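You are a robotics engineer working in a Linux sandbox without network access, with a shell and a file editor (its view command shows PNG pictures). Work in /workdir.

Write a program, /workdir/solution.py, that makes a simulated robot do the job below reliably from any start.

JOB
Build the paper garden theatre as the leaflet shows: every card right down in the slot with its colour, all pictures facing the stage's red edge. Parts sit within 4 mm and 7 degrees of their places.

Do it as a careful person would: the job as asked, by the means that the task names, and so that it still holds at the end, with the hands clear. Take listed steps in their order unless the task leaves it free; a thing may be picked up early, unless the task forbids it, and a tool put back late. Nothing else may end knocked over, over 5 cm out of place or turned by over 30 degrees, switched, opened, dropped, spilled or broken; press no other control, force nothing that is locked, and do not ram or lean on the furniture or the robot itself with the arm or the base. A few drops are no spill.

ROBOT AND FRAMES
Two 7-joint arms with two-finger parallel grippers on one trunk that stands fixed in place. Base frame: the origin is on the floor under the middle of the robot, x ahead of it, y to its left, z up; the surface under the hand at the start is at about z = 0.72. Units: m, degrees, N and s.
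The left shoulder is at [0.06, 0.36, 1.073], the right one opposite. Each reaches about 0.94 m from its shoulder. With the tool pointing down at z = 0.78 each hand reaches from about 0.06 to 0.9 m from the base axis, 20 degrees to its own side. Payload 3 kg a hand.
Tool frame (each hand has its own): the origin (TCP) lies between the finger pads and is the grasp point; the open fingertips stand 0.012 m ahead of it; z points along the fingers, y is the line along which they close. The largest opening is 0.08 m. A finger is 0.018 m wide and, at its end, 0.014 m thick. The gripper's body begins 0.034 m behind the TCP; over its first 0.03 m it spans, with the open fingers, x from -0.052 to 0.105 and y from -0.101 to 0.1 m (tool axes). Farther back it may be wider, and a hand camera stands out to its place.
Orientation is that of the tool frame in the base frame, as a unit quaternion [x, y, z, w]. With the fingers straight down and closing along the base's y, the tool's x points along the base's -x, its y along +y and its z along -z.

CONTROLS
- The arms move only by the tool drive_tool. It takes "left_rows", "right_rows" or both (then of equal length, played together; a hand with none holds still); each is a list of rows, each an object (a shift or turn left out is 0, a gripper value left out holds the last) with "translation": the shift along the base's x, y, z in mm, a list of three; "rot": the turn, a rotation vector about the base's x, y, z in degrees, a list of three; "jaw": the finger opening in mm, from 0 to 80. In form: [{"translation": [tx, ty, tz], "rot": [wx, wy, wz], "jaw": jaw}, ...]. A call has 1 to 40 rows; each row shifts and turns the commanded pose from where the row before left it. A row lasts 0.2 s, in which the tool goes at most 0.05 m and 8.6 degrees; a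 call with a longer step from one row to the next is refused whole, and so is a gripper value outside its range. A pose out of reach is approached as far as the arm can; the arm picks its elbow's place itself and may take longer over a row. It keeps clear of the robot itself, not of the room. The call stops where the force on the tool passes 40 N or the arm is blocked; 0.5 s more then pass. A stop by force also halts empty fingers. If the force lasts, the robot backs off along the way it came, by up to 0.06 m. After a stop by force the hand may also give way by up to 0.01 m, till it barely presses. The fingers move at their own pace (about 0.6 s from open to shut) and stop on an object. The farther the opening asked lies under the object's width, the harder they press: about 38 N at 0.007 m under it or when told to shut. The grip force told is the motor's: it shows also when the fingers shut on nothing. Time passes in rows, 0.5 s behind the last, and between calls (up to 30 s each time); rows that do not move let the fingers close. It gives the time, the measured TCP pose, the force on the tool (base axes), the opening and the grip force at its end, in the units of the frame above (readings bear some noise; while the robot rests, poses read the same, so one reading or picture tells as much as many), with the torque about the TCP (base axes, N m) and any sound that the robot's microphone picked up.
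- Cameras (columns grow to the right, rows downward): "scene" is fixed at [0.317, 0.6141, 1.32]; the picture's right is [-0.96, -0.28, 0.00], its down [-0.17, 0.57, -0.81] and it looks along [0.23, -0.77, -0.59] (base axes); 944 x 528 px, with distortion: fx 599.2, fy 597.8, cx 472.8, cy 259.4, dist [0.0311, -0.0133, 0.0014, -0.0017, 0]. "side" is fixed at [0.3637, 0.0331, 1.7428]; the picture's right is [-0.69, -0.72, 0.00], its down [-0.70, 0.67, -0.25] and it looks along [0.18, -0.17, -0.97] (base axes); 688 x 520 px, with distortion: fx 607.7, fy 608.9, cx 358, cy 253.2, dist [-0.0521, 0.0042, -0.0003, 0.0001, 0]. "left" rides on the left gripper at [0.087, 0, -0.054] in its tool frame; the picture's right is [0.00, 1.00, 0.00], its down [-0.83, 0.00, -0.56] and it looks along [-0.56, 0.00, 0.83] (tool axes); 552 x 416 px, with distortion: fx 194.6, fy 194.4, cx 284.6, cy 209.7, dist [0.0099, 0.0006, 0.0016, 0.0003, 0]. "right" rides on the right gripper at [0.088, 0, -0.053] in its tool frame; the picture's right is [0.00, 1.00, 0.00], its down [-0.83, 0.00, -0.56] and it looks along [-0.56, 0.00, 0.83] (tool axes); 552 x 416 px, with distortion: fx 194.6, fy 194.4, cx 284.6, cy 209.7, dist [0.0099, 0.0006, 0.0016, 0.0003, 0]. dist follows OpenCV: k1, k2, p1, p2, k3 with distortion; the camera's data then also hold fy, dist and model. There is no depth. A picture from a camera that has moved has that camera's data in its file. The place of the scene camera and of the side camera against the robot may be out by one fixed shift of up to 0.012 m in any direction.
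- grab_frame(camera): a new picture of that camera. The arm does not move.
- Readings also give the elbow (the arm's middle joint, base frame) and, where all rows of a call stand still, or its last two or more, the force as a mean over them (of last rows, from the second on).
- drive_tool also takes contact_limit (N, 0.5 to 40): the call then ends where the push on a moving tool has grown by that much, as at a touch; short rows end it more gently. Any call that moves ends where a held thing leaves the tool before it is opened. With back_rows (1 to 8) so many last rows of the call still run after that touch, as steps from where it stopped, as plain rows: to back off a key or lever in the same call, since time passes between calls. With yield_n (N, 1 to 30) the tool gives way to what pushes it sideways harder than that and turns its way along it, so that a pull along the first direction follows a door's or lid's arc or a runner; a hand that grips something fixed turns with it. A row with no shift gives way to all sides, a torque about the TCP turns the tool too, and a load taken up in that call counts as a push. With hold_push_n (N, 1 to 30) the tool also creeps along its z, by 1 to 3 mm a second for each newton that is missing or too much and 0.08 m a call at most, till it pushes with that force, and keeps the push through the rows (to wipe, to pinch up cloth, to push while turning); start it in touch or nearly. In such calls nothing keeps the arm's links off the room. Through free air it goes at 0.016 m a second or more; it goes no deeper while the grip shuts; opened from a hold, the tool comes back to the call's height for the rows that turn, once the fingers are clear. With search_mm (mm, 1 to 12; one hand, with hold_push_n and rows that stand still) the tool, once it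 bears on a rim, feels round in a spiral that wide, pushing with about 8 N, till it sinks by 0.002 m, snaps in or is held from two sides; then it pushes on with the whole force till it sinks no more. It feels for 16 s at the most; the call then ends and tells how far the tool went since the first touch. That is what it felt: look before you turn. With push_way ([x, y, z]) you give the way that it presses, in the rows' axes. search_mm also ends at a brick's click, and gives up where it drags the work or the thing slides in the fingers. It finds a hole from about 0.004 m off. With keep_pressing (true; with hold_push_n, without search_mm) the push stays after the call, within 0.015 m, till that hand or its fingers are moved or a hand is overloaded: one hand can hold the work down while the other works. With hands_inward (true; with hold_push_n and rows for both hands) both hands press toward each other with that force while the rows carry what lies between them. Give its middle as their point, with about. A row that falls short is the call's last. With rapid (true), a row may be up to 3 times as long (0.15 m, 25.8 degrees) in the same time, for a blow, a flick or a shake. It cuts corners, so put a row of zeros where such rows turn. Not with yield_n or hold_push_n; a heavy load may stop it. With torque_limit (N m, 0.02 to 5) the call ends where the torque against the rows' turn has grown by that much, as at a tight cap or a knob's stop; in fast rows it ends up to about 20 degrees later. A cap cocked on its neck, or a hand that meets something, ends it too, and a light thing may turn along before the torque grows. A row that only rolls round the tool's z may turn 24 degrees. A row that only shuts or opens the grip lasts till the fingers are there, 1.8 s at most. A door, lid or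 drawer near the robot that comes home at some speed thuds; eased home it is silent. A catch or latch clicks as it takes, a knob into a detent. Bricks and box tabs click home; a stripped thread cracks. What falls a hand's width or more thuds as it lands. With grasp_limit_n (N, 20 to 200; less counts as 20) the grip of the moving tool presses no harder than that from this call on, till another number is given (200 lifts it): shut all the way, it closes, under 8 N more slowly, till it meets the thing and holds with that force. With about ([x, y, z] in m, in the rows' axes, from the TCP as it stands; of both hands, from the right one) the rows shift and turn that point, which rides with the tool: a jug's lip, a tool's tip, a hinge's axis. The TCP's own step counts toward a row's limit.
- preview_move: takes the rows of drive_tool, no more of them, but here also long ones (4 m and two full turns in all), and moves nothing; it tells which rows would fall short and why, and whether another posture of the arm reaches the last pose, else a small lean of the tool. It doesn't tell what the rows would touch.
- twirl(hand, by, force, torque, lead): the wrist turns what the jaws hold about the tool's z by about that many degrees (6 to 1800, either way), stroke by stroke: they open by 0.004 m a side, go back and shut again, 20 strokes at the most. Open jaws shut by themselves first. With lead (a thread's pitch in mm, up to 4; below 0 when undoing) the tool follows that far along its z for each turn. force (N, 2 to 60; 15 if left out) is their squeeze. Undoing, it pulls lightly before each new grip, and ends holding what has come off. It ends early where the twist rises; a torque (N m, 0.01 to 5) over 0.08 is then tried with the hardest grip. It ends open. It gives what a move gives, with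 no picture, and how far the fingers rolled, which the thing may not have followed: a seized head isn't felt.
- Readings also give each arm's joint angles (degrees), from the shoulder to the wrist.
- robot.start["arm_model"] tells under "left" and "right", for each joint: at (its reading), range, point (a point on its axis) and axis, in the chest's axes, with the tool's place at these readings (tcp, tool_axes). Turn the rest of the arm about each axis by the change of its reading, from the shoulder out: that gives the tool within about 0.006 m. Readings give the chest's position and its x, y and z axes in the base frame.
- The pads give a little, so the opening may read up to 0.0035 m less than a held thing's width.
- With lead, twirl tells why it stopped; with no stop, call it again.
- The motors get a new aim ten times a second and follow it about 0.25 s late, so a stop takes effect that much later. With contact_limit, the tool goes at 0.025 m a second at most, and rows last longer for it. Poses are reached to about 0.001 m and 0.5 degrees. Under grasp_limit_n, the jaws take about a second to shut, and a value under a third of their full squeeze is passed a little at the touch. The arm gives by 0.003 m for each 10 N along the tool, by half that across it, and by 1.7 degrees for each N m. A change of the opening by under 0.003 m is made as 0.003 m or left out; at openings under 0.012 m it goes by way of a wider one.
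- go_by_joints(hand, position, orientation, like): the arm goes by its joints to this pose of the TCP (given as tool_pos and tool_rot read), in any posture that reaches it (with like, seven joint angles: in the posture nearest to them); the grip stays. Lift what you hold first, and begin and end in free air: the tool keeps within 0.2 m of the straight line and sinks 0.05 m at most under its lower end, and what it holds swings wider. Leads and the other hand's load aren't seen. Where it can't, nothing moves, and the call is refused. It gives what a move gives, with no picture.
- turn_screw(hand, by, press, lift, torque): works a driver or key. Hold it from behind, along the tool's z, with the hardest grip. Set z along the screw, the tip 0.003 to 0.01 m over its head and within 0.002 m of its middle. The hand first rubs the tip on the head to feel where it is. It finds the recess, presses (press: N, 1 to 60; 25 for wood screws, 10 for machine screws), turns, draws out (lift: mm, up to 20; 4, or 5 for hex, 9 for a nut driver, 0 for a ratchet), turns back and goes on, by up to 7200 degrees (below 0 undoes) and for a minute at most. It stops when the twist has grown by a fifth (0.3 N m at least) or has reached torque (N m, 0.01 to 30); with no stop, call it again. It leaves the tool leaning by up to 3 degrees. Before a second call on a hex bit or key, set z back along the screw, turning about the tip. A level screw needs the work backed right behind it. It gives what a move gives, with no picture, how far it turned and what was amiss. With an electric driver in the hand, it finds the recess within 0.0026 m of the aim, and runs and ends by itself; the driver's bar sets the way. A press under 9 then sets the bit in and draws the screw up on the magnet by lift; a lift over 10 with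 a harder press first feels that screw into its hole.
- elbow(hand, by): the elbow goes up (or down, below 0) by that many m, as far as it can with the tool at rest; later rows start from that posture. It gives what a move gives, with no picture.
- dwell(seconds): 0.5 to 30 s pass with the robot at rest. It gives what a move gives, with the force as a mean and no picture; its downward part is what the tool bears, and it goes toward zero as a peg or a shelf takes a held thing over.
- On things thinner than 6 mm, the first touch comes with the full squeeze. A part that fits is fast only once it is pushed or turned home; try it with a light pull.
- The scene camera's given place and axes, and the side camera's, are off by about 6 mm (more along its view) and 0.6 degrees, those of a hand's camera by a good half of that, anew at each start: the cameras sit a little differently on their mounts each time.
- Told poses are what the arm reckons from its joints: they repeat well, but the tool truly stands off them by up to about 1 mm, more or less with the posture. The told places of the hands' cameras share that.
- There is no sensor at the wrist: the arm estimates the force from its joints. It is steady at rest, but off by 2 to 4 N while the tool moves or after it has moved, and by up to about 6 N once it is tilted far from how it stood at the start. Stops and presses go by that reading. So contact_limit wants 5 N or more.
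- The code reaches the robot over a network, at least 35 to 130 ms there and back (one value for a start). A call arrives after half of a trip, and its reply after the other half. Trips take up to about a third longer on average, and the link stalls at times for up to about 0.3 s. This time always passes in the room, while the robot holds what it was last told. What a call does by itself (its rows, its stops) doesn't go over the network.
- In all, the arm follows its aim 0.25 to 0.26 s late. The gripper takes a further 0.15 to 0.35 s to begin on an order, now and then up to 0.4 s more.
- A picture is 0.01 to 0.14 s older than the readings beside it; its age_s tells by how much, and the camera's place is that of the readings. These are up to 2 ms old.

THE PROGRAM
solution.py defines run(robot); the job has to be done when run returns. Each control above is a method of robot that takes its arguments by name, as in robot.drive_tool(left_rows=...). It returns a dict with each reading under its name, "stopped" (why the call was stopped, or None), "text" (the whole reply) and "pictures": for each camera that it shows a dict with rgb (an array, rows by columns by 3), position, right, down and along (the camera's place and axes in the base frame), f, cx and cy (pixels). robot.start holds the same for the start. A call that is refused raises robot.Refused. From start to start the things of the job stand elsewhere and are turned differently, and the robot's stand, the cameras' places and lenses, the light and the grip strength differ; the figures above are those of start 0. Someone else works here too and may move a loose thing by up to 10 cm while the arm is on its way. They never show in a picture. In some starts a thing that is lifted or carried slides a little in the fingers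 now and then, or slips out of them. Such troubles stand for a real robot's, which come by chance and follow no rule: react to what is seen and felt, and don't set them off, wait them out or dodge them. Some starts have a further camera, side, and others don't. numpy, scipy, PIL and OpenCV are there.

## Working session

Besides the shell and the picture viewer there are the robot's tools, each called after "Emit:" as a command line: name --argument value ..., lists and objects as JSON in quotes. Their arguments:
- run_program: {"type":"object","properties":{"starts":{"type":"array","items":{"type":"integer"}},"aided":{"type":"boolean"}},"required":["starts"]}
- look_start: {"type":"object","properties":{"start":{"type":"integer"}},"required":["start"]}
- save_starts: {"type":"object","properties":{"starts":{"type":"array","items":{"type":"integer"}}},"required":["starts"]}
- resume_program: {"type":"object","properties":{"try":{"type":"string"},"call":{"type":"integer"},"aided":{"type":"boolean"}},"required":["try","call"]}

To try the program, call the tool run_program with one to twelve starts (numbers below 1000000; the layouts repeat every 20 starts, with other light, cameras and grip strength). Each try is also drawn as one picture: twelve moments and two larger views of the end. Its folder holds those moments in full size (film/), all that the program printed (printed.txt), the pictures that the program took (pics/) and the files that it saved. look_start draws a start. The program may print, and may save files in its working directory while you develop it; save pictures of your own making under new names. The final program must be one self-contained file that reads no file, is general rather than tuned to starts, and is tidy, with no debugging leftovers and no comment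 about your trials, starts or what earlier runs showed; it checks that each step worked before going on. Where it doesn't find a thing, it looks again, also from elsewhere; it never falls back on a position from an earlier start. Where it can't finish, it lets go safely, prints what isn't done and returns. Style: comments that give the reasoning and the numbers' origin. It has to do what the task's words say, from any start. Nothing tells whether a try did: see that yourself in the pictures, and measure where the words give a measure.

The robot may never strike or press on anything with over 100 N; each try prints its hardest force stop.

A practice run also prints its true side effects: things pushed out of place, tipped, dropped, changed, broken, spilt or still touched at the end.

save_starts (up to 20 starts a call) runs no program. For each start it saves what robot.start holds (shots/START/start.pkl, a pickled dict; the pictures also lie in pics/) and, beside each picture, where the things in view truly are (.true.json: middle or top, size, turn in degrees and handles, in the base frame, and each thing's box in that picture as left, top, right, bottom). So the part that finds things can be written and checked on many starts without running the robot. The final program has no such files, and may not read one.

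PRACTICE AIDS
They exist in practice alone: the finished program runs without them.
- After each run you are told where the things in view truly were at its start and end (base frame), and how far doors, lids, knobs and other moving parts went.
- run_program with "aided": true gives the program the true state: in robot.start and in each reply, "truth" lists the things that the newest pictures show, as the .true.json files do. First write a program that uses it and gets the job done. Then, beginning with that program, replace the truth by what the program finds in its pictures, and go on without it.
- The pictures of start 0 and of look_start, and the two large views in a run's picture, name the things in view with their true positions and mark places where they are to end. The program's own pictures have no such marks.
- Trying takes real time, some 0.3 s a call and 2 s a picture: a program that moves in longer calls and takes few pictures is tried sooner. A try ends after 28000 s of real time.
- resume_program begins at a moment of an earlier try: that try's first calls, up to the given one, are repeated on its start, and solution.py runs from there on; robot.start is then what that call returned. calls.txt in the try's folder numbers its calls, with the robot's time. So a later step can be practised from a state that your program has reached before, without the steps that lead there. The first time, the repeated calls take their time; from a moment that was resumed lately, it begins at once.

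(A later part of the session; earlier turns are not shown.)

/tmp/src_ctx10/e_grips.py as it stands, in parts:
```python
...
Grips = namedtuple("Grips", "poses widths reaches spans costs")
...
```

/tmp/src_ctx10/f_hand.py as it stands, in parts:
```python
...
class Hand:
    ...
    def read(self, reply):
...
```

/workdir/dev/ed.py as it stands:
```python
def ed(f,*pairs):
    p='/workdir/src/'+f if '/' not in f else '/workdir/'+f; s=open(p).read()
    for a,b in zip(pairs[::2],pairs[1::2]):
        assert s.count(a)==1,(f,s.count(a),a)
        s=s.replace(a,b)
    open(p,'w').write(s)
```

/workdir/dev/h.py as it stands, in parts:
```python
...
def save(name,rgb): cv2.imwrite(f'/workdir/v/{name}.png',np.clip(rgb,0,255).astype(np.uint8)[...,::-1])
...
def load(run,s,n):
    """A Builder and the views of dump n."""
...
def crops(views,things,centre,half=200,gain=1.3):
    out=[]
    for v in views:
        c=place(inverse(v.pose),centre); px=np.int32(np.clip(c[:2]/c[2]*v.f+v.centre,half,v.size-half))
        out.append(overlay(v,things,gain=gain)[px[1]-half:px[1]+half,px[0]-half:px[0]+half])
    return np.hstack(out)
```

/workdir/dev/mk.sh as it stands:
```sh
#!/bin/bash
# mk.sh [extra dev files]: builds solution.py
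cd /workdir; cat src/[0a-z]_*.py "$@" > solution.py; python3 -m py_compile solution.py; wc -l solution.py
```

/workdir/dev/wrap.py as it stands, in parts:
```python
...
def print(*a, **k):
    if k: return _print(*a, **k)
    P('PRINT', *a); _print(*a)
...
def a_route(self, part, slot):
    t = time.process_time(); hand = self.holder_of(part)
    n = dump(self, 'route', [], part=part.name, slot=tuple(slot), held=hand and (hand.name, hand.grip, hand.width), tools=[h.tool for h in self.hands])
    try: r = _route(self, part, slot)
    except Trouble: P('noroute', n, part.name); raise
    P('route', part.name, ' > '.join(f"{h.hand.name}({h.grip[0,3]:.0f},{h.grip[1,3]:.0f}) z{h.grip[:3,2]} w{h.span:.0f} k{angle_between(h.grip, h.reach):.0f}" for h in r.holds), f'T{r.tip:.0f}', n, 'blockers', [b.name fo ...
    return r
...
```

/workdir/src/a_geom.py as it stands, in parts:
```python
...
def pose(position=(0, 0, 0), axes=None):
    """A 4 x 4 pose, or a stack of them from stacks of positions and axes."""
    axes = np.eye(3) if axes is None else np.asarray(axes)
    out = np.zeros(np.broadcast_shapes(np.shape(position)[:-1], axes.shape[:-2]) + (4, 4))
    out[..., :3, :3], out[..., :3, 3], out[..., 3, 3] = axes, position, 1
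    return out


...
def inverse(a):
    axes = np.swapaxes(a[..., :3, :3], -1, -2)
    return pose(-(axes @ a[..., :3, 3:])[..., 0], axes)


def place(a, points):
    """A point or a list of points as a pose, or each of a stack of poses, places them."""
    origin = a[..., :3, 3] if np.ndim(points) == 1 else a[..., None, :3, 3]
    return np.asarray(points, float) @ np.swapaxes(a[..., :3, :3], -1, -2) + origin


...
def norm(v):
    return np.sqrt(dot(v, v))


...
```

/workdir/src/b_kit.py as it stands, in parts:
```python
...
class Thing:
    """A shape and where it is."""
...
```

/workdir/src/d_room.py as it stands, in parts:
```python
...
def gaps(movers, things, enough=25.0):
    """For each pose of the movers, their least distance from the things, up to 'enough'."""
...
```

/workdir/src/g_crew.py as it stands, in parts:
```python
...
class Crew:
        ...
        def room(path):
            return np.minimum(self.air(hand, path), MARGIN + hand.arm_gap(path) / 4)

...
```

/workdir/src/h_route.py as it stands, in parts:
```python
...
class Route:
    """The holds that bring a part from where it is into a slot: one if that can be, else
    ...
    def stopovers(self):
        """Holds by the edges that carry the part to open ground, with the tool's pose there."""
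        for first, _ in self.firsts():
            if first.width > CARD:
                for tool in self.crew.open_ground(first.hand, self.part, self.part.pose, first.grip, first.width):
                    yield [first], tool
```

```bash
cd /workdir; python3 - <<'E'
exec(open('dev/ed.py').read())
ed('dev/wrap.py',"f'T{r.tip:.0f}'","'STOPOVER' if r.stopover is not None else f'T{r.tip:.0f}'")
E
cat > dev/salt.py <<'E'
SALT = 11; DROP_P = dict(figure=0.45, wide=0.0, comb=0.0, sign=0.0); AGAIN = (); SKIP = ('wide', 'comb', 'sign')
_ho, _eg = Route.handed_over, edge_grips
def edge_grips(shape, where, ground):
    g = _eg(shape, where, ground); B = G['B']
    G['force'] = abs(where[2, 2]) > 0.9 and norm(place(inverse(B.room.stage.pose) @ where, shape.middle)[:2] - (-150, 0)) > 50 and (g.widths > 40).any()
    return Grips(*(a[g.widths > 40] for a in g)) if G['force'] else g
def ho(self):
    force = G.pop('force', False)
    return [] if force and next(self.stopovers(), None) else _ho(self)
Route.handed_over = ho
E
dev/mk.sh dev/wrap.py dev/drop.py dev/salt.py; python3 dev/lint.py; cat dev/dig.py | cut -c1-200
```

```text
2578 solution.py
unused local rim __init__
unused local camera misfit
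unused local back misfit
unused local points fallen_poses
unused local limit draw_back
unused local yaw circle_stage
unused local places find_standing
unused local feet find_standing
unused local height survey
unused local views survey
unused local fixed __init__
unused local between show
unused local key truth_of
unused []
['# What has failed is tried in another way next time.', 'import pickle, time, traceback', "LOG = open('log.txt', 'w'); JLOG = open('joints.txt', 'w'); T0 = time.time(); G = {'n': 0, 'truth': [], 'clock': 0, 'calls': 0, 'pics': 0}", 'pickle.dump(dict(views=[v.dev for v in views], poses=[v.pose for v in views], stage=self.room.stage.pose,', 'parts={p.name: p.pose for p in self.room.parts}, homes={p.name: p.holder and tuple(p.holder) for p in self.room.parts}, holders=[(np.r_[f.shape.low, f.shape.high], f.pose) for f in self.room.fittings[6:]], truth=G[\'truth\'], **more), open(f"m{G[\'n\']:03d}_{tag}.pkl", \'wb\'))']
import re,sys,glob
run=int(sys.argv[1])
for d in ([f'/workdir/runs/{run:03d}_start{s}' for s in sys.argv[2:]] or sorted(glob.glob(f'/workdir/runs/{run:03d}_*'))):
    print('==',d[-10:]); cur=[]; bad=False
    for l in open(d+'/log.txt'):
        m=re.match(r'\[(\d+) \d+s \d+r\]\s+(.*)',l)
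        if not m: print(l.rstrip()[:150]); continue
        c,t=m[1],m[2]
        if t.startswith('route'):
            hs=re.findall(r'(left|right)\(.*?w(\d+) (k\d\d)?',t); cur.append('R'+'>'.join(h[0]+w+k for h,w,k in hs))
        elif t.startswith('measure'):
            q=re.match(r'measure (\d+) .*?(NONE|\]) e.*err \[(.*?)\].*tilt (\d+)',t)
            if q:
                e=max(abs(float(x)) for x in q[3].split())
                if q[2]=='NONE' or e>2.5: cur.append(f"m{q[1]}{'N' if q[2]=='NONE' else ''}:{e:.0f}")
                elif q[4]!='0' and not any(x==f't{q[4]}' for x in cur): cur.append(f't{q[4]}')
        elif t.startswith(('TROUBLE','PRINT')):
            t=re.sub(r'TROUBLE |PRINT |the | from where.*|; looking again| on their way.*','',t); cur.append(f'@{c}<{t}>'); bad=True
        elif t.startswith('INJECT'): cur.append('INJ')
        elif t.startswith('UNWIND'): cur.append(f'@{c}UNW'+t.split()[2][0]); bad=True
        elif t.startswith('took'): cur.append('took')
        elif t.startswith('sink'): cur.append('s'+t.split()[1].split('.')[0])
        elif t.startswith('STOP') and 'changed by' not in t: cur.append(f'@{c}STOP:'+('block' if 'blocked' in t else 'slip' if 'left the' in t else 'force' if 'passed' in t else t[30:70])); bad=True
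        elif t.startswith('register') and 'False' in t: cur.append('noreg')
        elif t.startswith(('HOME','GIVEUP','CLEAR','PARKED')):
            if bad or len(cur)>5: print(' ',t,':',re.sub(r'<[a-z ]+ slipped out of \w+ hand>','<slip>',' '.join(cur))[:420])
            cur=[]; bad=False
        elif t.startswith('END'): print(' ',t,' '.join(cur)[:200])
```

Emit:
run_program --starts '[565,101,108,112]' --aided true

```text
start 565: the program ran to its end; ended at 1444 s after 802 calls; force stops 0; side effects: none; picture: runs/032_start565/film.png
truly, at the start (base frame, m): card rose middle [0.515, -0.26, 0.756], turned -90.0 degrees; card tulip middle [0.515, -0.328, 0.757], turned -90.0 degrees; card daisy middle [0.515, -0.396, 0.757], turned -90.0 degrees; card lupin middle [0.515, -0.464, 0.758], turned -90.0 degrees; card toadstool middle [0.59, -0.26, 0.75], turned -90.0 degrees; card bird middle [0.59, -0.328, 0.753], turned -90.0 degrees; card butterfly middle [0.59, -0.396, 0.756], turned -90.0 degrees; card watering can middle [0.59, -0.464, 0.747], turned -90.0 degrees; card clipped tree middle [0.665, -0.26, 0.758], turned -90.0 degrees; card gate middle [0.665, -0.328, 0.749], turned -90.0 degrees; card backdrop middle [0.742, 0.08, 0.782], turned -90.0 degrees; card arch middle [0.568, 0.08, 0.782], turned -90.0 degrees; card arch middle [0.684, 0.08, 0.782], turned -90.0 degrees; card arch middle [0.51, 0.08, 0.782], turned -90.0 degrees; card arch middle [0.626, 0.08, 0.782], turned -90.0 degrees; card comb middle [0.63, 0.195, 0.742], turned 0.0 degrees
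truly, at the end (base frame, m): card rose middle [0.616, -0.161, 0.76], turned -90.0 degrees; card tulip middle [0.646, -0.157, 0.761], turned -90.0 degrees; card daisy middle [0.646, -0.084, 0.761], turned -90.0 degrees; card lupin middle [0.676, -0.093, 0.762], turned -90.0 degrees; card toadstool middle [0.583, -0.075, 0.754], turned -90.0 degrees; card bird middle [0.706, -0.137, 0.757], turned -90.0 degrees; card butterfly middle [0.676, -0.147, 0.76], turned -90.0 degrees; card watering can middle [0.583, -0.171, 0.751], turned -90.0 degrees; card clipped tree middle [0.706, -0.104, 0.762], turned -90.0 degrees; card gate middle [0.616, -0.121, 0.753], turned -90.0 degrees; card backdrop middle [0.742, 0.08, 0.782], turned -90.0 degrees; card arch middle [0.568, 0.08, 0.782], turned -90.0 degrees; card arch middle [0.684, 0.08, 0.782], turned -90.0 degrees; card arch middle [0.51, 0.08, 0.782], turned -90.0 degrees; card arch middle [0.626, 0.08, 0.782], turned -90.0 degrees; card comb middle [0.63, 0.195, 0.742], turned 0.0 degrees
the butterfly slipped out of the right hand; looking again
the butterfly had to be moved to where there is room for a better grip; looking again
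the daisy slipped out of the right hand; looking again
the watering can slipped out of the right hand; looking again
the toadstool slipped out of the right hand; looking again
the gate slipped out of the right hand; looking again
Not done: backdrop, green arch, yellow arch, purple arch, pink arch, right comb, left comb, sign

start 101: the program ran to its end; ended at 1941 s after 1093 calls; force stops 0; side effects: none; picture: runs/032_start101/film.png
truly, at the start (base frame, m): card rose middle [0.615, -0.16, 0.756], turned -90.0 degrees; card tulip middle [0.615, -0.228, 0.757], turned -90.0 degrees; card daisy middle [0.615, -0.296, 0.757], turned -90.0 degrees; card lupin middle [0.615, -0.364, 0.758], turned -90.0 degrees; card toadstool middle [0.69, -0.16, 0.75], turned -90.0 degrees; card bird middle [0.69, -0.228, 0.753], turned -90.0 degrees; card butterfly middle [0.69, -0.296, 0.756], turned -90.0 degrees; card watering can middle [0.69, -0.364, 0.747], turned -90.0 degrees; card clipped tree middle [0.765, -0.16, 0.758], turned -90.0 degrees; card gate middle [0.765, -0.228, 0.749], turned -90.0 degrees; card backdrop middle [0.842, 0.18, 0.782], turned -90.0 degrees; card arch middle [0.668, 0.18, 0.782], turned -90.0 degrees; card arch middle [0.784, 0.18, 0.782], turned -90.0 degrees; card arch middle [0.61, 0.18, 0.782], turned -90.0 degrees; card arch middle [0.726, 0.18, 0.782], turned -90.0 degrees; card comb middle [0.73, 0.295, 0.742], turned 0.0 degrees
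truly, at the end (base frame, m): card rose middle [0.714, -0.062, 0.76], turned -90.0 degrees; card tulip middle [0.744, -0.057, 0.761], turned -90.0 degrees; card daisy middle [0.744, 0.016, 0.761], turned -90.0 degrees; card lupin middle [0.774, 0.006, 0.762], turned -90.0 degrees; card toadstool middle [0.681, 0.025, 0.754], turned -90.0 degrees; card bird middle [0.804, -0.038, 0.757], turned -90.0 degrees; card butterfly middle [0.774, -0.047, 0.76], turned -90.0 degrees; card watering can middle [0.681, -0.07, 0.751], turned -90.0 degrees; card clipped tree middle [0.804, -0.005, 0.762], turned -90.0 degrees; card gate middle [0.714, -0.02, 0.753], turned -90.0 degrees; card backdrop middle [0.842, 0.18, 0.782], turned -90.0 degrees; card arch middle [0.668, 0.18, 0.782], turned -90.0 degrees; card arch middle [0.784, 0.18, 0.782], turned -90.0 degrees; card arch middle [0.61, 0.18, 0.782], turned -90.0 degrees; card arch middle [0.726, 0.18, 0.782], turned -90.0 degrees; card comb middle [0.73, 0.295, 0.742], turned 0.0 degrees
the lupin slipped out of the right hand; looking again
the daisy slipped out of the right hand; looking again
the rose slipped out of the right hand; looking again
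the daisy had to be moved to where there is room for a better grip; looking again
the daisy slipped out of the left hand; looking again
the daisy had to be moved to where there is room for a better grip; looking again
the watering can slipped out of the right hand; looking again
the watering can had to be moved to where there is room for a better grip; looking again
the toadstool slipped out of the right hand; looking again
the gate slipped out of the right hand; looking again
Not done: backdrop, green arch, yellow arch, purple arch, pink arch, right comb, left comb, sign

start 108: the program ran to its end; ended at 1887 s after 1066 calls; force stops 0; side effects: none; picture: runs/032_start108/film.png
truly, at the start (base frame, m): card rose middle [0.415, -0.31, 0.756], turned -90.0 degrees; card tulip middle [0.415, -0.378, 0.757], turned -90.0 degrees; card daisy middle [0.415, -0.446, 0.757], turned -90.0 degrees; card lupin middle [0.415, -0.514, 0.758], turned -90.0 degrees; card toadstool middle [0.49, -0.31, 0.75], turned -90.0 degrees; card bird middle [0.49, -0.378, 0.753], turned -90.0 degrees; card butterfly middle [0.49, -0.446, 0.756], turned -90.0 degrees; card watering can middle [0.49, -0.514, 0.747], turned -90.0 degrees; card clipped tree middle [0.565, -0.31, 0.758], turned -90.0 degrees; card gate middle [0.565, -0.378, 0.749], turned -90.0 degrees; card backdrop middle [0.642, 0.03, 0.782], turned -90.0 degrees; card arch middle [0.468, 0.03, 0.782], turned -90.0 degrees; card arch middle [0.584, 0.03, 0.782], turned -90.0 degrees; card arch middle [0.41, 0.03, 0.782], turned -90.0 degrees; card arch middle [0.526, 0.03, 0.782], turned -90.0 degrees; card comb middle [0.53, 0.145, 0.742], turned 0.0 degrees
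truly, at the end (base frame, m): card rose middle [0.515, -0.212, 0.76], turned -90.0 degrees; card tulip middle [0.544, -0.207, 0.761], turned -90.0 degrees; card daisy middle [0.544, -0.134, 0.761], turned -90.0 degrees; card lupin middle [0.574, -0.143, 0.762], turned -90.0 degrees; card toadstool middle [0.481, -0.126, 0.754], turned -90.0 degrees; card bird middle [0.605, -0.188, 0.757], turned -90.0 degrees; card butterfly middle [0.574, -0.197, 0.76], turned -90.0 degrees; card watering can middle [0.482, -0.221, 0.751], turned -90.0 degrees; card clipped tree middle [0.604, -0.154, 0.762], turned -90.0 degrees; card gate middle [0.514, -0.171, 0.753], turned -90.0 degrees; card backdrop middle [0.642, 0.03, 0.782], turned -90.0 degrees; card arch middle [0.468, 0.03, 0.782], turned -90.0 degrees; card arch middle [0.584, 0.03, 0.782], turned -90.0 degrees; card arch middle [0.41, 0.03, 0.782], turned -90.0 degrees; card arch middle [0.526, 0.03, 0.782], turned -90.0 degrees; card comb middle [0.53, 0.145, 0.742], turned 0.0 degrees
the bird slipped out of the right hand; looking again
the tree slipped out of the right hand; looking again
the butterfly slipped out of the right hand; looking again
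the lupin slipped out of the right hand; looking again
the daisy slipped out of the right hand; looking again
the watering can slipped out of the right hand; looking again
the watering can slipped out of the right hand; looking again
the toadstool slipped out of the right hand; looking again
the toadstool had to be moved to where there is room for a better grip; looking again
Not done: backdrop, green arch, yellow arch, purple arch, pink arch, right comb, left comb, sign

start 112: the program ran to its end; ended at 1408 s after 829 calls; force stops 0; side effects: none; picture: runs/032_start112/film.png
truly, at the start (base frame, m): card rose middle [0.465, -0.16, 0.756], turned -90.0 degrees; card tulip middle [0.465, -0.228, 0.757], turned -90.0 degrees; card daisy middle [0.465, -0.296, 0.757], turned -90.0 degrees; card lupin middle [0.465, -0.364, 0.758], turned -90.0 degrees; card toadstool middle [0.54, -0.16, 0.75], turned -90.0 degrees; card bird middle [0.54, -0.228, 0.753], turned -90.0 degrees; card butterfly middle [0.54, -0.296, 0.756], turned -90.0 degrees; card watering can middle [0.54, -0.364, 0.747], turned -90.0 degrees; card clipped tree middle [0.615, -0.16, 0.758], turned -90.0 degrees; card gate middle [0.615, -0.228, 0.749], turned -90.0 degrees; card backdrop middle [0.692, 0.18, 0.782], turned -90.0 degrees; card arch middle [0.518, 0.18, 0.782], turned -90.0 degrees; card arch middle [0.634, 0.18, 0.782], turned -90.0 degrees; card arch middle [0.46, 0.18, 0.782], turned -90.0 degrees; card arch middle [0.576, 0.18, 0.782], turned -90.0 degrees; card comb middle [0.58, 0.295, 0.742], turned 0.0 degrees
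truly, at the end (base frame, m): card rose middle [0.565, -0.062, 0.76], turned -90.0 degrees; card tulip middle [0.595, -0.057, 0.761], turned -90.0 degrees; card daisy middle [0.595, 0.015, 0.761], turned -90.0 degrees; card lupin middle [0.625, 0.006, 0.762], turned -90.0 degrees; card toadstool middle [0.532, 0.024, 0.754], turned -90.0 degrees; card bird middle [0.655, -0.038, 0.757], turned -90.0 degrees; card butterfly middle [0.625, -0.047, 0.76], turned -90.0 degrees; card watering can middle [0.532, -0.071, 0.751], turned -90.0 degrees; card clipped tree middle [0.655, -0.005, 0.762], turned -90.0 degrees; card gate middle [0.565, -0.021, 0.753], turned -90.0 degrees; card backdrop middle [0.692, 0.181, 0.782], turned -90.0 degrees; card arch middle [0.518, 0.18, 0.782], turned -90.0 degrees; card arch middle [0.634, 0.181, 0.782], turned -90.0 degrees; card arch middle [0.46, 0.18, 0.782], turned -90.0 degrees; card arch middle [0.576, 0.18, 0.782], turned -90.0 degrees; card comb middle [0.58, 0.295, 0.742], turned 0.0 degrees
the bird slipped out of the right hand; looking again
the bird had to be moved to where there is room for a better grip; looking again
the tree slipped out of the right hand; looking again
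the butterfly slipped out of the right hand; looking again
the lupin slipped out of the right hand; looking again
the toadstool slipped out of the right hand; looking again
the gate slipped out of the right hand; looking again
Not done: backdrop, green arch, yellow arch, purple arch, pink arch, right comb, left comb, sign
```

```bash
cd /workdir; python3 dev/dig.py 32 | sed 's/had to be moved to where there is room for a better grip/MOVED/g' | cut -c1-330; grep -h STOPOVER runs/032_*/log.txt | cut -c1-150
```

```text
== 2_start101
  HOME butterfly None : Rr3 @208UNWT took s1
  HOME lupin None : Rr3 Rr3 took INJ @258<slip> @285UNWT @297UNWT @308UNWT Rr3 took s0
  CLEAR daisy rose : Rr3 took INJ @398<slip> t90 Rr61
  PARKED rose None : Rr3 took INJ @444<slip> Rr3
  HOME daisy None : Rr61 t90 took s-1 @504<daisy MOVED> Rl16>r3 took t65 @564STOP:slip @566<slip> Rr61 took s0 @619<daisy MOVED> Rl16>r3 took t66 took s0
  CLEAR watering can rose : Rr3 took INJ @725<slip> t90 Rr41
  HOME watering can None : Rr41 t90 took s-1 @813<watering can MOVED> Rr16>l3 took t25 took s0
  HOME toadstool None : Rr3 took INJ @920<slip> Rr3 took s0
  HOME gate None : Rr3 took INJ @1033<slip> Rr3 took s1
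  END 491 MB 474 cpu @1093<Not done: backdrop, green arch, yellow arch, purple arch, pink arch, right comb, left comb, sign>
== 2_start108
  HOME bird None : Rr3 took INJ @145<slip> t45 Rl3>r3 took t35 took s1
  HOME tree None : Rr3 took INJ @248<slip> t59 Rr3 took s1 t1
  HOME butterfly None : Rr3 took INJ @322<slip> Rr3 took s0
  HOME lupin None : Rr3 @389UNWT Rr3 took INJ @408<slip> Rr3 took s0
  HOME daisy None : Rr3 took INJ @522<slip> m67N:18 m68N:19 m74N:11 Rr3 took s0
  HOME watering can None : Rr3 took INJ @675<slip> Rr3 took @718STOP:slip @718<slip> t65 Rr3>l3>r3 took @785UNWT t57 took t64 took s1
  HOME toadstool None : Rr3 took INJ @861<slip> t90 Rr48 took s-1 @915<toadstool MOVED> Rl16>r3 took t65 took s0 t1
  END 528 MB 470 cpu @1066<Not done: backdrop, green arch, yellow arch, purple arch, pink arch, right comb, left comb, sign>
== 2_start112
  HOME bird None : Rr3 took INJ @167<slip> t90 Rr54 took s0 @215<bird MOVED> Rl16>r3 took t45 took s1
  HOME tree None : Rr3 took INJ @311<slip> t59 Rr3 took s0
  HOME butterfly None : Rr3 took INJ @386<slip> Rr3 took s0
  HOME lupin None : Rr3 took INJ @462<slip> Rr3 took s1
  HOME toadstool None : Rr3 took INJ @640<slip> Rr3 took s1
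  HOME gate None : Rr3 took INJ @753<slip> @788UNWT Rr3 took s0
  END 563 MB 319 cpu @829<Not done: backdrop, green arch, yellow arch, purple arch, pink arch, right comb, left comb, sign>
== 2_start565
  HOME butterfly None : Rr3 took INJ @215<slip> t90 Rr61 took s-0 @268<butterfly MOVED> @287UNWT Rl16>r3 took t65 took s1
  HOME daisy None : Rr3 took INJ @446<slip> m52N:131 Rr3 took s0
  HOME watering can None : Rr3 took INJ @558<slip> t1 Rr3 took s0
  HOME toadstool None : Rr3 took INJ @633<slip> Rr3 took s-0
  HOME gate None : Rr3 took INJ @736<slip> t60 Rr3 took s0
  END 519 MB 360 cpu @802<Not done: backdrop, green arch, yellow arch, purple arch, pink arch, right comb, left comb, sign>
[424 698s 731r] route daisy right(-5,31) z[-0.3 -0.  -0.9] w61 k0 STOPOVER 45 blockers ['rose'] 10cpu
[479 814s 835r] route daisy right(-5,31) z[-0.3 -0.  -0.9] w61 k0 STOPOVER 54 blockers [] 4cpu
[595 1052s 1054r] route daisy right(1,31) z[-0.  0. -1.] w61 k0 STOPOVER 68 blockers [] 3cpu
[755 1345s 1386r] route watering can right(1,21) z[ 0. -0.  1.] w41 k0 STOPOVER 87 blockers ['rose'] 15cpu
[786 1408s 1450r] route watering can right(1,21) z[ 0. -0.  1.] w41 k0 STOPOVER 93 blockers [] 5cpu
[888 1586s 1625r] route toadstool right(-5,24) z[ 0.  0. -1.] w48 k0 STOPOVER 107 blockers [] 6cpu
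[191 334s 362r] route bird right(7,27) z[-0.  0. -1.] w54 k0 STOPOVER 16 blockers [] 2cpu
[240 421s 489r] route butterfly right(-3,30) z[ 0. -0. -1.] w61 k0 STOPOVER 23 blockers [] 2cpu
```

```bash
cd /workdir; cp dev/salt.py dev/salt_long.py; echo "SALT = 12; DROP_P = dict(figure=0.0, wide=0.3, comb=0.4, sign=0.5, backdrop=0.6); AGAIN = (); SKIP = ()" > dev/salt.py; dev/mk.sh dev/wrap.py dev/drop.py dev/salt.py
```

```text
2569 solution.py
```

Emit:
run_program --starts '[100,103,107,109,114]' --aided true

```text
start 100: the program ran to its end; ended at 1639 s after 920 calls; force stops 0; side effects: none; picture: runs/033_start100/film.png
truly, at the start (base frame, m): card rose middle [0.465, -0.26, 0.756], turned -90.0 degrees; card tulip middle [0.465, -0.328, 0.757], turned -90.0 degrees; card daisy middle [0.465, -0.396, 0.757], turned -90.0 degrees; card lupin middle [0.465, -0.464, 0.758], turned -90.0 degrees; card toadstool middle [0.54, -0.26, 0.75], turned -90.0 degrees; card bird middle [0.54, -0.328, 0.753], turned -90.0 degrees; card butterfly middle [0.54, -0.396, 0.756], turned -90.0 degrees; card watering can middle [0.54, -0.464, 0.747], turned -90.0 degrees; card clipped tree middle [0.615, -0.26, 0.758], turned -90.0 degrees; card gate middle [0.615, -0.328, 0.749], turned -90.0 degrees; card backdrop middle [0.692, 0.08, 0.782], turned -90.0 degrees; card arch middle [0.518, 0.08, 0.782], turned -90.0 degrees; card arch middle [0.634, 0.08, 0.782], turned -90.0 degrees; card arch middle [0.46, 0.08, 0.782], turned -90.0 degrees; card arch middle [0.576, 0.08, 0.782], turned -90.0 degrees; card comb middle [0.58, 0.195, 0.742], turned 0.0 degrees
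truly, at the end (base frame, m): card rose middle [0.565, -0.161, 0.76], turned -90.0 degrees; card tulip middle [0.595, -0.157, 0.761], turned -90.0 degrees; card daisy middle [0.596, -0.085, 0.761], turned -90.0 degrees; card lupin middle [0.625, -0.093, 0.762], turned -90.0 degrees; card toadstool middle [0.532, -0.075, 0.754], turned -90.0 degrees; card bird middle [0.655, -0.137, 0.757], turned -90.0 degrees; card butterfly middle [0.626, -0.146, 0.76], turned -90.0 degrees; card watering can middle [0.532, -0.171, 0.751], turned -90.0 degrees; card clipped tree middle [0.655, -0.105, 0.762], turned -90.0 degrees; card gate middle [0.565, -0.121, 0.753], turned -90.0 degrees; card backdrop middle [0.671, -0.121, 0.786], turned -90.0 degrees; card arch middle [0.641, -0.121, 0.786], turned -90.0 degrees; card arch middle [0.61, -0.121, 0.786], turned -90.0 degrees; card arch middle [0.58, -0.121, 0.786], turned -90.0 degrees; card arch middle [0.55, -0.121, 0.786], turned -90.0 degrees; card comb middle [0.611, -0.177, 0.839], turned 0.0 degrees
the toadstool slipped out of the right hand; looking again
the backdrop slipped out of the right hand; looking again
the pink arch slipped out of the right hand; looking again
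the pink arch slipped out of the left hand; looking again
The theatre is built.

start 103: the program ran to its end; ended at 1542 s after 936 calls; force stops 0; side effects: none; picture: runs/033_start103/film.png
truly, at the start (base frame, m): card rose middle [0.615, -0.31, 0.756], turned -90.0 degrees; card tulip middle [0.615, -0.378, 0.757], turned -90.0 degrees; card daisy middle [0.615, -0.446, 0.757], turned -90.0 degrees; card lupin middle [0.615, -0.514, 0.758], turned -90.0 degrees; card toadstool middle [0.69, -0.31, 0.75], turned -90.0 degrees; card bird middle [0.69, -0.378, 0.753], turned -90.0 degrees; card butterfly middle [0.69, -0.446, 0.756], turned -90.0 degrees; card watering can middle [0.69, -0.514, 0.747], turned -90.0 degrees; card clipped tree middle [0.765, -0.31, 0.758], turned -90.0 degrees; card gate middle [0.765, -0.378, 0.749], turned -90.0 degrees; card backdrop middle [0.842, 0.03, 0.782], turned -90.0 degrees; card arch middle [0.668, 0.03, 0.782], turned -90.0 degrees; card arch middle [0.784, 0.03, 0.782], turned -90.0 degrees; card arch middle [0.61, 0.03, 0.782], turned -90.0 degrees; card arch middle [0.726, 0.03, 0.782], turned -90.0 degrees; card comb middle [0.73, 0.145, 0.742], turned 0.0 degrees
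truly, at the end (base frame, m): card rose middle [0.715, -0.212, 0.76], turned -90.0 degrees; card tulip middle [0.745, -0.207, 0.761], turned -90.0 degrees; card daisy middle [0.745, -0.134, 0.761], turned -90.0 degrees; card lupin middle [0.775, -0.143, 0.762], turned -90.0 degrees; card toadstool middle [0.682, -0.126, 0.754], turned -90.0 degrees; card bird middle [0.805, -0.187, 0.757], turned -90.0 degrees; card butterfly middle [0.775, -0.197, 0.76], turned -90.0 degrees; card watering can middle [0.682, -0.221, 0.751], turned -90.0 degrees; card clipped tree middle [0.805, -0.155, 0.762], turned -90.0 degrees; card gate middle [0.715, -0.17, 0.753], turned -90.0 degrees; card backdrop middle [0.82, -0.17, 0.786], turned -90.0 degrees; card arch middle [0.79, -0.17, 0.786], turned -90.0 degrees; card arch middle [0.76, -0.171, 0.786], turned -90.0 degrees; card arch middle [0.73, -0.171, 0.786], turned -90.0 degrees; card arch middle [0.7, -0.171, 0.786], turned -90.0 degrees; card comb middle [0.759, -0.227, 0.839], turned 0.0 degrees
the tree doesn't go into its slot; looking again
the toadstool slipped out of the right hand; looking again
the left comb slipped out of the left hand; looking again
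The theatre is built.

start 107: the program ran to its end; ended at 1676 s after 927 calls; force stops 1, the hardest at 40 N; side effects: none; picture: runs/033_start107/film.png
truly, at the start (base frame, m): card rose middle [0.415, -0.26, 0.756], turned -90.0 degrees; card tulip middle [0.415, -0.328, 0.757], turned -90.0 degrees; card daisy middle [0.415, -0.396, 0.757], turned -90.0 degrees; card lupin middle [0.415, -0.464, 0.758], turned -90.0 degrees; card toadstool middle [0.49, -0.26, 0.75], turned -90.0 degrees; card bird middle [0.49, -0.328, 0.753], turned -90.0 degrees; card butterfly middle [0.49, -0.396, 0.756], turned -90.0 degrees; card watering can middle [0.49, -0.464, 0.747], turned -90.0 degrees; card clipped tree middle [0.565, -0.26, 0.758], turned -90.0 degrees; card gate middle [0.565, -0.328, 0.749], turned -90.0 degrees; card backdrop middle [0.642, 0.08, 0.782], turned -90.0 degrees; card arch middle [0.468, 0.08, 0.782], turned -90.0 degrees; card arch middle [0.584, 0.08, 0.782], turned -90.0 degrees; card arch middle [0.41, 0.08, 0.782], turned -90.0 degrees; card arch middle [0.526, 0.08, 0.782], turned -90.0 degrees; card comb middle [0.53, 0.195, 0.742], turned 0.0 degrees
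truly, at the end (base frame, m): card rose middle [0.514, -0.159, 0.76], turned -90.0 degrees; card tulip middle [0.544, -0.155, 0.761], turned -91.0 degrees; card daisy middle [0.545, -0.083, 0.761], turned -91.0 degrees; card lupin middle [0.575, -0.092, 0.762], turned -91.0 degrees; card toadstool middle [0.482, -0.073, 0.754], turned -90.0 degrees; card bird middle [0.605, -0.137, 0.757], turned -91.0 degrees; card butterfly middle [0.575, -0.146, 0.76], turned -91.0 degrees; card watering can middle [0.481, -0.168, 0.751], turned -91.0 degrees; card clipped tree middle [0.605, -0.103, 0.762], turned -91.0 degrees; card gate middle [0.515, -0.119, 0.753], turned -91.0 degrees; card backdrop middle [0.62, -0.12, 0.786], turned -91.0 degrees; card arch middle [0.59, -0.12, 0.786], turned -91.0 degrees; card arch middle [0.56, -0.119, 0.786], turned -91.0 degrees; card arch middle [0.53, -0.119, 0.786], turned -91.0 degrees; card arch middle [0.5, -0.119, 0.786], turned -91.0 degrees; card comb middle [0.559, -0.175, 0.839], turned 0.0 degrees
the yellow arch slipped out of the right hand; looking again
the left comb is not quite where it was; looking again
the left comb slipped out of the left hand; looking again
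the grip on the left comb is 15.2 mm wide, not 28.3; looking again
the sign slipped out of the right hand; looking again
The theatre is built.

start 109: the program ran to its end; ended at 1589 s after 928 calls; force stops 0; side effects: none; picture: runs/033_start109/film.png
truly, at the start (base frame, m): card rose middle [0.515, -0.36, 0.756], turned -90.0 degrees; card tulip middle [0.515, -0.428, 0.757], turned -90.0 degrees; card daisy middle [0.515, -0.496, 0.757], turned -90.0 degrees; card lupin middle [0.515, -0.564, 0.758], turned -90.0 degrees; card toadstool middle [0.59, -0.36, 0.75], turned -90.0 degrees; card bird middle [0.59, -0.428, 0.753], turned -90.0 degrees; card butterfly middle [0.59, -0.496, 0.756], turned -90.0 degrees; card watering can middle [0.59, -0.564, 0.747], turned -90.0 degrees; card clipped tree middle [0.665, -0.36, 0.758], turned -90.0 degrees; card gate middle [0.665, -0.428, 0.749], turned -90.0 degrees; card backdrop middle [0.742, -0.02, 0.782], turned -90.0 degrees; card arch middle [0.568, -0.02, 0.782], turned -90.0 degrees; card arch middle [0.684, -0.02, 0.782], turned -90.0 degrees; card arch middle [0.51, -0.02, 0.782], turned -90.0 degrees; card arch middle [0.626, -0.02, 0.782], turned -90.0 degrees; card comb middle [0.63, 0.095, 0.742], turned 0.0 degrees
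truly, at the end (base frame, m): card rose middle [0.616, -0.262, 0.76], turned -90.0 degrees; card tulip middle [0.646, -0.257, 0.761], turned -90.0 degrees; card daisy middle [0.646, -0.184, 0.761], turned -90.0 degrees; card lupin middle [0.675, -0.194, 0.762], turned -90.0 degrees; card toadstool middle [0.582, -0.176, 0.754], turned -90.0 degrees; card bird middle [0.706, -0.237, 0.757], turned -90.0 degrees; card butterfly middle [0.676, -0.247, 0.76], turned -90.0 degrees; card watering can middle [0.583, -0.271, 0.751], turned -90.0 degrees; card clipped tree middle [0.706, -0.205, 0.762], turned -89.0 degrees; card gate middle [0.616, -0.221, 0.753], turned -90.0 degrees; card backdrop middle [0.721, -0.22, 0.786], turned -90.0 degrees; card arch middle [0.691, -0.221, 0.786], turned -90.0 degrees; card arch middle [0.661, -0.221, 0.786], turned -90.0 degrees; card arch middle [0.631, -0.221, 0.786], turned -90.0 degrees; card arch middle [0.601, -0.221, 0.786], turned -90.0 degrees; card comb middle [0.661, -0.276, 0.839], turned 0.0 degrees
the pink arch slipped out of the right hand; looking again
the right comb slipped out of the right hand; looking again
the left comb slipped out of the right hand; looking again
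the sign slipped out of the right hand; looking again
there is no way to get the sign from where it is into its slot; looking again
there is no way to get the sign from where it is into its slot; looking again
there is no way to get the sign from where it is into its slot; looking again
Not done: sign

start 114: the program ran to its end; ended at 1839 s after 1043 calls; force stops 0; side effects: none; picture: runs/033_start114/film.png
truly, at the start (base frame, m): card rose middle [0.415, -0.16, 0.756], turned -90.0 degrees; card tulip middle [0.415, -0.228, 0.757], turned -90.0 degrees; card daisy middle [0.415, -0.296, 0.757], turned -90.0 degrees; card lupin middle [0.415, -0.364, 0.758], turned -90.0 degrees; card toadstool middle [0.49, -0.16, 0.75], turned -90.0 degrees; card bird middle [0.49, -0.228, 0.753], turned -90.0 degrees; card butterfly middle [0.49, -0.296, 0.756], turned -90.0 degrees; card watering can middle [0.49, -0.364, 0.747], turned -90.0 degrees; card clipped tree middle [0.565, -0.16, 0.758], turned -90.0 degrees; card gate middle [0.565, -0.228, 0.749], turned -90.0 degrees; card backdrop middle [0.642, 0.18, 0.782], turned -90.0 degrees; card arch middle [0.468, 0.18, 0.782], turned -90.0 degrees; card arch middle [0.584, 0.18, 0.782], turned -90.0 degrees; card arch middle [0.41, 0.18, 0.782], turned -90.0 degrees; card arch middle [0.526, 0.18, 0.782], turned -90.0 degrees; card comb middle [0.53, 0.295, 0.742], turned 0.0 degrees
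truly, at the end (base frame, m): card rose middle [0.514, -0.062, 0.76], turned -90.0 degrees; card tulip middle [0.545, -0.057, 0.761], turned -90.0 degrees; card daisy middle [0.544, 0.016, 0.761], turned -90.0 degrees; card lupin middle [0.574, 0.007, 0.762], turned -90.0 degrees; card toadstool middle [0.481, 0.024, 0.754], turned -90.0 degrees; card bird middle [0.604, -0.037, 0.757], turned -90.0 degrees; card butterfly middle [0.574, -0.047, 0.76], turned -90.0 degrees; card watering can middle [0.481, -0.071, 0.751], turned -90.0 degrees; card clipped tree middle [0.605, -0.004, 0.762], turned -90.0 degrees; card gate middle [0.515, -0.021, 0.753], turned -90.0 degrees; card backdrop middle [0.62, -0.02, 0.786], turned -90.0 degrees; card arch middle [0.59, -0.02, 0.786], turned -90.0 degrees; card arch middle [0.559, -0.02, 0.786], turned -90.0 degrees; card arch middle [0.529, -0.02, 0.786], turned -90.0 degrees; card arch middle [0.499, -0.021, 0.786], turned -90.0 degrees; card comb middle [0.559, -0.076, 0.839], turned -180.0 degrees
the bird doesn't go into its slot; looking again
the pink arch slipped out of the left hand; looking again
the right comb slipped out of the left hand; looking again
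the grip on the right comb is 3.0 mm wide, not 28.2; looking again
the right comb is not where it was; looking again
The theatre is built.
```

```bash
cd /workdir; python3 dev/dig.py 33 | cut -c1-300; grep -n -B12 -A4 "passed" runs/033_start107/log.txt | cut -c1-260; tail -32 runs/033_start109/log.txt | cut -c1-200
```

```text
== 3_start100
  HOME bird None : @118UNWT Rr3 took s0
  HOME toadstool None : Rr3 took @375STOP:slip @375<slip> Rr3 took s1
  HOME backdrop None : Rr3 Rr3 took INJ @511<slip> Rr3 Rr3 took s1 t3
  HOME pink arch None : Rr3 took INJ @691<slip> t84 Rl13>r3 @728UNWT took @748STOP:slip @748<slip> t83 Rl38>r3 took t22 took s0
  HOME left comb None : Rl3 m121:418 Rl3 m123:418 took s0 m125:112
  END 523 MB 326 cpu @920<The theatre is built.>
== 3_start103
  HOME tree None : Rr3 took s10 @208<tree doesn't go into its slot> t45 @248UNWT Rr3 s1
  HOME butterfly None : Rr3 @277UNWT Rr3 took s0
  HOME toadstool None : Rr3 took @463STOP:slip @463<slip> Rr3 took s0
  HOME left comb None : Rl3 m117:418 Rl3 m119:418 took INJ @828<slip> m122:352 Rl3 m124:350 m125:351 took s1 m127:112
  END 595 MB 264 cpu @936<The theatre is built.>
== 3_start107
  HOME gate None : Rr3 Rr3 @429STOP:force took s1
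  HOME yellow arch None : Rr3 Rr3 took INJ @531<slip> Rr3 took s1 t3
  HOME right comb None : Rl3 @675UNWT Rl3 took s9 s5 s0
  HOME left comb None : Rl3 m102:417 m103:417 @716<left comb is not quite where it was> Rl3>r3 m106:417 Rl3 m108:417 took INJ @736<slip> m111:433 Rl28>r3 m113:433 m114:433 @787<grip on left comb is 15.2 mm wide, not 28.3> Rl29>r3 m117:441 Rl32>r3 m119:440 took m120:148 m121:148 took s0 m123:112
  HOME sign None : Rr3 Rr3 took INJ @871<slip> Rr3 took s1
  END 558 MB 305 cpu @927<The theatre is built.>
== 3_start109
  HOME pink arch None : Rr3 took INJ @608<slip> t90 Rl20>r3 took t24 took s1
  HOME right comb None : Rr3 Rr3 took INJ @715<slip> t1 Rr3 took s1
  HOME left comb None : Rr3 m109:417 Rr3 m111:417 took INJ @790<slip> m114:416 Rr3 m116:417 m117:417 took s0 m119:111
  GIVEUP sign : Rr3 Rr3 took INJ @868<slip> @896<there is no way to get sign> @904<there is no way to get sign> @914<there is no way to get sign>
  END 524 MB 337 cpu @928<Not done: sign>
== 3_start114
  HOME bird None : @112UNWT Rr3 Rr3 took s13 @151<bird doesn't go into its slot> @167UNWT t25 Rr3 s0
  HOME butterfly None : Rr3 @243UNWT took s0
  HOME rose None : Rr3 @446UNWT took s0
  HOME pink arch None : Rl3 took INJ @666<slip> @696UNWT t90 Rl20>r3 took t26 took s0 t3
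  HOME right comb None : Rl3 Rl3 took INJ @775<slip> t119 Rl28>r3 @821<grip on right comb is 3.0 mm wide, not 28.2> Rl28>r3 m118N:7 m119N:7 @848<right comb is not where it was> t180 Rl3>r3 took t90 took s0
  HOME left comb None : Rl3 @973UNWT m131:416 m132:416 took s1 m134:112
  END 475 MB 315 cpu @1043<The theatre is built.>
91-[392 660s 774r]   measure 53 rose [-0.4 -1.3 -0.7  0.   0.7  0. ] e0.61 c0.36 v0.93 [0.64, 0.8] err [-0.6  0.6  1. ] true yaw -90.0 tilt 0 z [0.726, 0.787]
92-[394 663s 775r]   measure 54 rose [ 0.   0.1  0.1 -0.   0.  -0. ] e0.61 c0.36 v0.93 [0.66, 0.79, 0.16] err [-0.7  0.6  1. ] true yaw -90.0 tilt 0 z [0.726, 0.787]
93-[401 678s 790r]   lift [-1.7 -0.9 -0.9] [-2.8 -0.5  0.6]
94-[401 678s 790r]   took rose jaw 3.1 [-0.5  0.  -0.1  0.   0.1  0. ] [-0.8, 8.8, 13.8, 160.9, -12.2, 10.5, -65.1] err [-0.4  0.5  0.7] true yaw -90.0 tilt 0 z [0.752, 0.813]
95-[405 682s 799r]   register 55 True [558.39, -120.8, 744.13, 0.11, 0.04, -0.22] [-0.1, -0.7, 0.1, 0.0, 0.0, 0.0] e0.72
96-[410 690s 816r]   sink 0.7 [0.1 0.8] [-0.5, 2.7, 0.8] err [-0.6  1.   0.3] true yaw -90.0 tilt 0 z [0.732, 0.793]
97-[417 698s 822r]   measure 56 rose [-0.1 -0.7  0.2 -0.   0.   0. ] e0.55 c0.50 v0.92 [0.78, 0.68] err [-0.9  0.2  0.9] true yaw -90.0 tilt 0 z [0.73, 0.791]
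98-[417 698s 822r] HOME rose None
99-[417 698s 824r] route gate right(0,37) z[ 0. -1.  0.] w3 k0 T0 57 blockers [] 2cpu
100-[422 707s 830r]   measure 58 gate [-1.6 -0.  -2.1 -0.   0.  -0. ] e0.60 c0.45 v0.93 [0.82, 0.7] err [-0.1  0.6  0.6] true yaw -90.0 tilt 0 z [0.726, 0.772]
101-[422 707s 832r] route gate right(0,37) z[ 0. -1.  0.] w3 k0 T0 59 blockers [] 2cpu
102-[424 711s 834r]   measure 60 gate [-0.   0.   0.2 -0.   0.  -0. ] e0.59 c0.45 v0.93 [0.81, 0.72, 0.09] err [-0.3  0.6  0.6] true yaw -90.0 tilt 0 z [0.726, 0.772]
103:[429 722s 839r] STOP right stopped in row 1 (right hand): the force on the tool passed its limit at 40 N (the readings are None [ 563.9 -327.8  764.4] [-3.4, -0.9, 0.2] 0.004
104-[432 727s 852r]   lift [-2.4  1.5  0.1] [-1.2 -0.4  0.8]
105-[432 727s 852r]   took gate jaw 3.1 [ 0.5  0.  -0.9  0.   0.4  0. ] [-14.6, 25.5, 15.9, 134.3, -18.7, 22.3, -73.2] err [-0.7  0.3  0.8] true yaw -90.0 tilt 0 z [0.751, 0.797]
106-[436 733s 866r]   register 61 True [559.54, -117.94, 744.17, 0.11, 0.05, -0.57] [1.1, 2.9, 0.0, 0.0, 0.0, -0.3] e0.78
107-[441 741s 886r]   sink 1.8 [-0.2 -0.3] [0.3, 1.6, 0.0] err [-0.6  0.2  1. ] true yaw -91.0 tilt 0 z [0.732, 0.779]
[835 1410s 1488r]   lift [ 1.1  0.9 -0.7] [ 0.4  1.1 -1.2]
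[835 1410s 1488r]   took left comb jaw 2.3 [-0.   0.   0.5  0.   0.1 -0. ] [56.0, 61.2, -20.3, 72.5, 16.0, 41.8, 35.3] err [-29.1 416.4 -71.5] true yaw 0.0 tilt 0 z [0.823, 0.855]
[838 1415s 1494r]   register 118 True [661.49, -221.02, 743.56, 0.09, 0.06, 0.36] [0.3, -0.1, 0.3, -0.0, 0.0, -0.0] e0.56
[843 1423s 1503r]   sink 0.2 [-0.3  0.4] [2.0, 0.7, -1.7] err [  0.1 111.3   1.4] true yaw 0.0 tilt 0 z [0.823, 0.855]
[850 1432s 1509r]   measure 119 left comb [ 0.2 -0.8  0.2  0.   0.   0. ] e0.74 c0.59 v0.88 [0.94, 0.99] err [  0.6 110.6   0.5] true yaw 0.0 tilt 0 z [0.823, 0.855]
[850 1432s 1509r] HOME left comb None
[850 1432s 1509r] route sign right(0,28) z[ 0. -1.  0.] w3 k0 T0 120 blockers [] 0cpu
[857 1442s 1515r]   measure 121 sign [-2.4  0.4  1.8  0.   0.2 -0. ] e0.55 c0.52 v0.58 [0.61, 0.88] 
[857 1442s 1515r] route sign right(0,28) z[ 0. -1.  0.] w3 k0 T0 122 blockers [] 0cpu
[859 1445s 1518r]   measure 123 sign [-0.1  0.2  0.2  0.  -0.  -0. ] e0.55 c0.52 v0.58 [0.6, 0.87, 0.26] 
[866 1459s 1529r]   lift [ 0.5  0.6 -1.5] [1.8 1.2 0.2]
[866 1459s 1529r]   took sign jaw 3.1 [-0.2  0.   0.   0.   0.1  0. ] [-0.1, 49.6, -14.3, 90.3, 16.4, 42.1, -112.0] 
[867 1459s 1532r] INJECT sign
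[868 1463s 1532r] PRINT the sign slipped out of the right hand; looking again
[875 1472s 1540r]   register 124 True [660.57, -220.36, 743.29, 0.09, 0.06, 0.5] [-0.9, 0.7, -0.3, -0.0, 0.0, 0.1] e0.46
[891 1498s 1587r]   spot 125 sign [0.98, 0.97, 0.96, 0.96, 0.96] 
[896 1524s 1598r]   measure 126 sign [ 0.   0.7 -2.2  7.5 -0.4 -0.1] e0.78 c0.68 v0.70 [0.79, 0.77, 0.83, 0.7, 0.51, 0.94, 0.89, 0.89] 
[896 1524s 1600r] noroute 127 sign
[896 1524s 1600r] PRINT there is no way to get the sign from where it is into its slot; looking again
[900 1532s 1605r]   measure 128 sign [-0.7  0.1 -1.   0.  -0.   0. ] e0.80 c0.70 v1.00 [1.08, 1.11] 
[904 1540s 1613r]   register 129 True [660.53, -220.18, 742.75, 0.09, 0.06, 0.43] [-0.0, 0.2, -0.5, -0.0, 0.0, -0.1] e0.45
[904 1540s 1615r] noroute 130 sign
[904 1540s 1615r] PRINT there is no way to get the sign from where it is into its slot; looking again
[909 1550s 1621r]   measure 131 sign [ 0.7 -0.3  0.1 -0.   0.  -0. ] e0.82 c0.68 v1.00 [1.08, 1.13] 
[914 1559s 1631r]   register 132 True [660.4, -220.15, 742.85, 0.09, 0.06, 0.45] [-0.1, 0.0, 0.1, -0.0, 0.0, 0.0] e0.43
[914 1559s 1633r] noroute 133 sign
[914 1559s 1633r] PRINT there is no way to get the sign from where it is into its slot; looking again
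[919 1569s 1639r]   measure 134 sign [ 0.2 -0.  -0.2 -0.  -0.  -0. ] e0.82 c0.67 v1.00 [1.07, 1.13] 
[924 1578s 1648r]   register 135 True [660.35, -220.01, 743.4, 0.09, 0.06, 0.37] [-0.0, 0.1, 0.5, -0.0, 0.0, -0.1] e0.45
[924 1578s 1648r] GIVEUP sign
[928 1588s 1652r] PRINT Not done: sign
[928 1588s 1652r] END 524 MB 337 cpu
```

```bash
cd /workdir; cat > dev/t56.py <<'E'
exec(open('dev/h.py').read())
B,views,p,D=load(33,109,134); p.pose=D['out']
print(inverse(B.room.stage.pose)@p.pose, place(inverse(B.room.stage.pose)@p.pose,p.shape.middle))
B2,v2,_,_=load(33,109,126)
save('a',np.vstack([crops(views+v2[:1],[p],place(p.pose,p.shape.middle),260),crops(v2[1:4],[p],place(p.pose,p.shape.middle),260)]))
for t in B.room.fittings:
    g=gaps([Thing('c',p.shape,p.pose[None])],[t])[0]
    if g<10: print(t.name,g)
E
python3 dev/t56.py
```

```text
[[  -0.      1.      0.     85.99]
 [  -1.     -0.     -0.   -291.72]
 [  -0.     -0.      1.    -15.05]
 [   0.      0.      0.      1.  ]] [ 106.11 -291.84  -15.05]
holder 2.0
```

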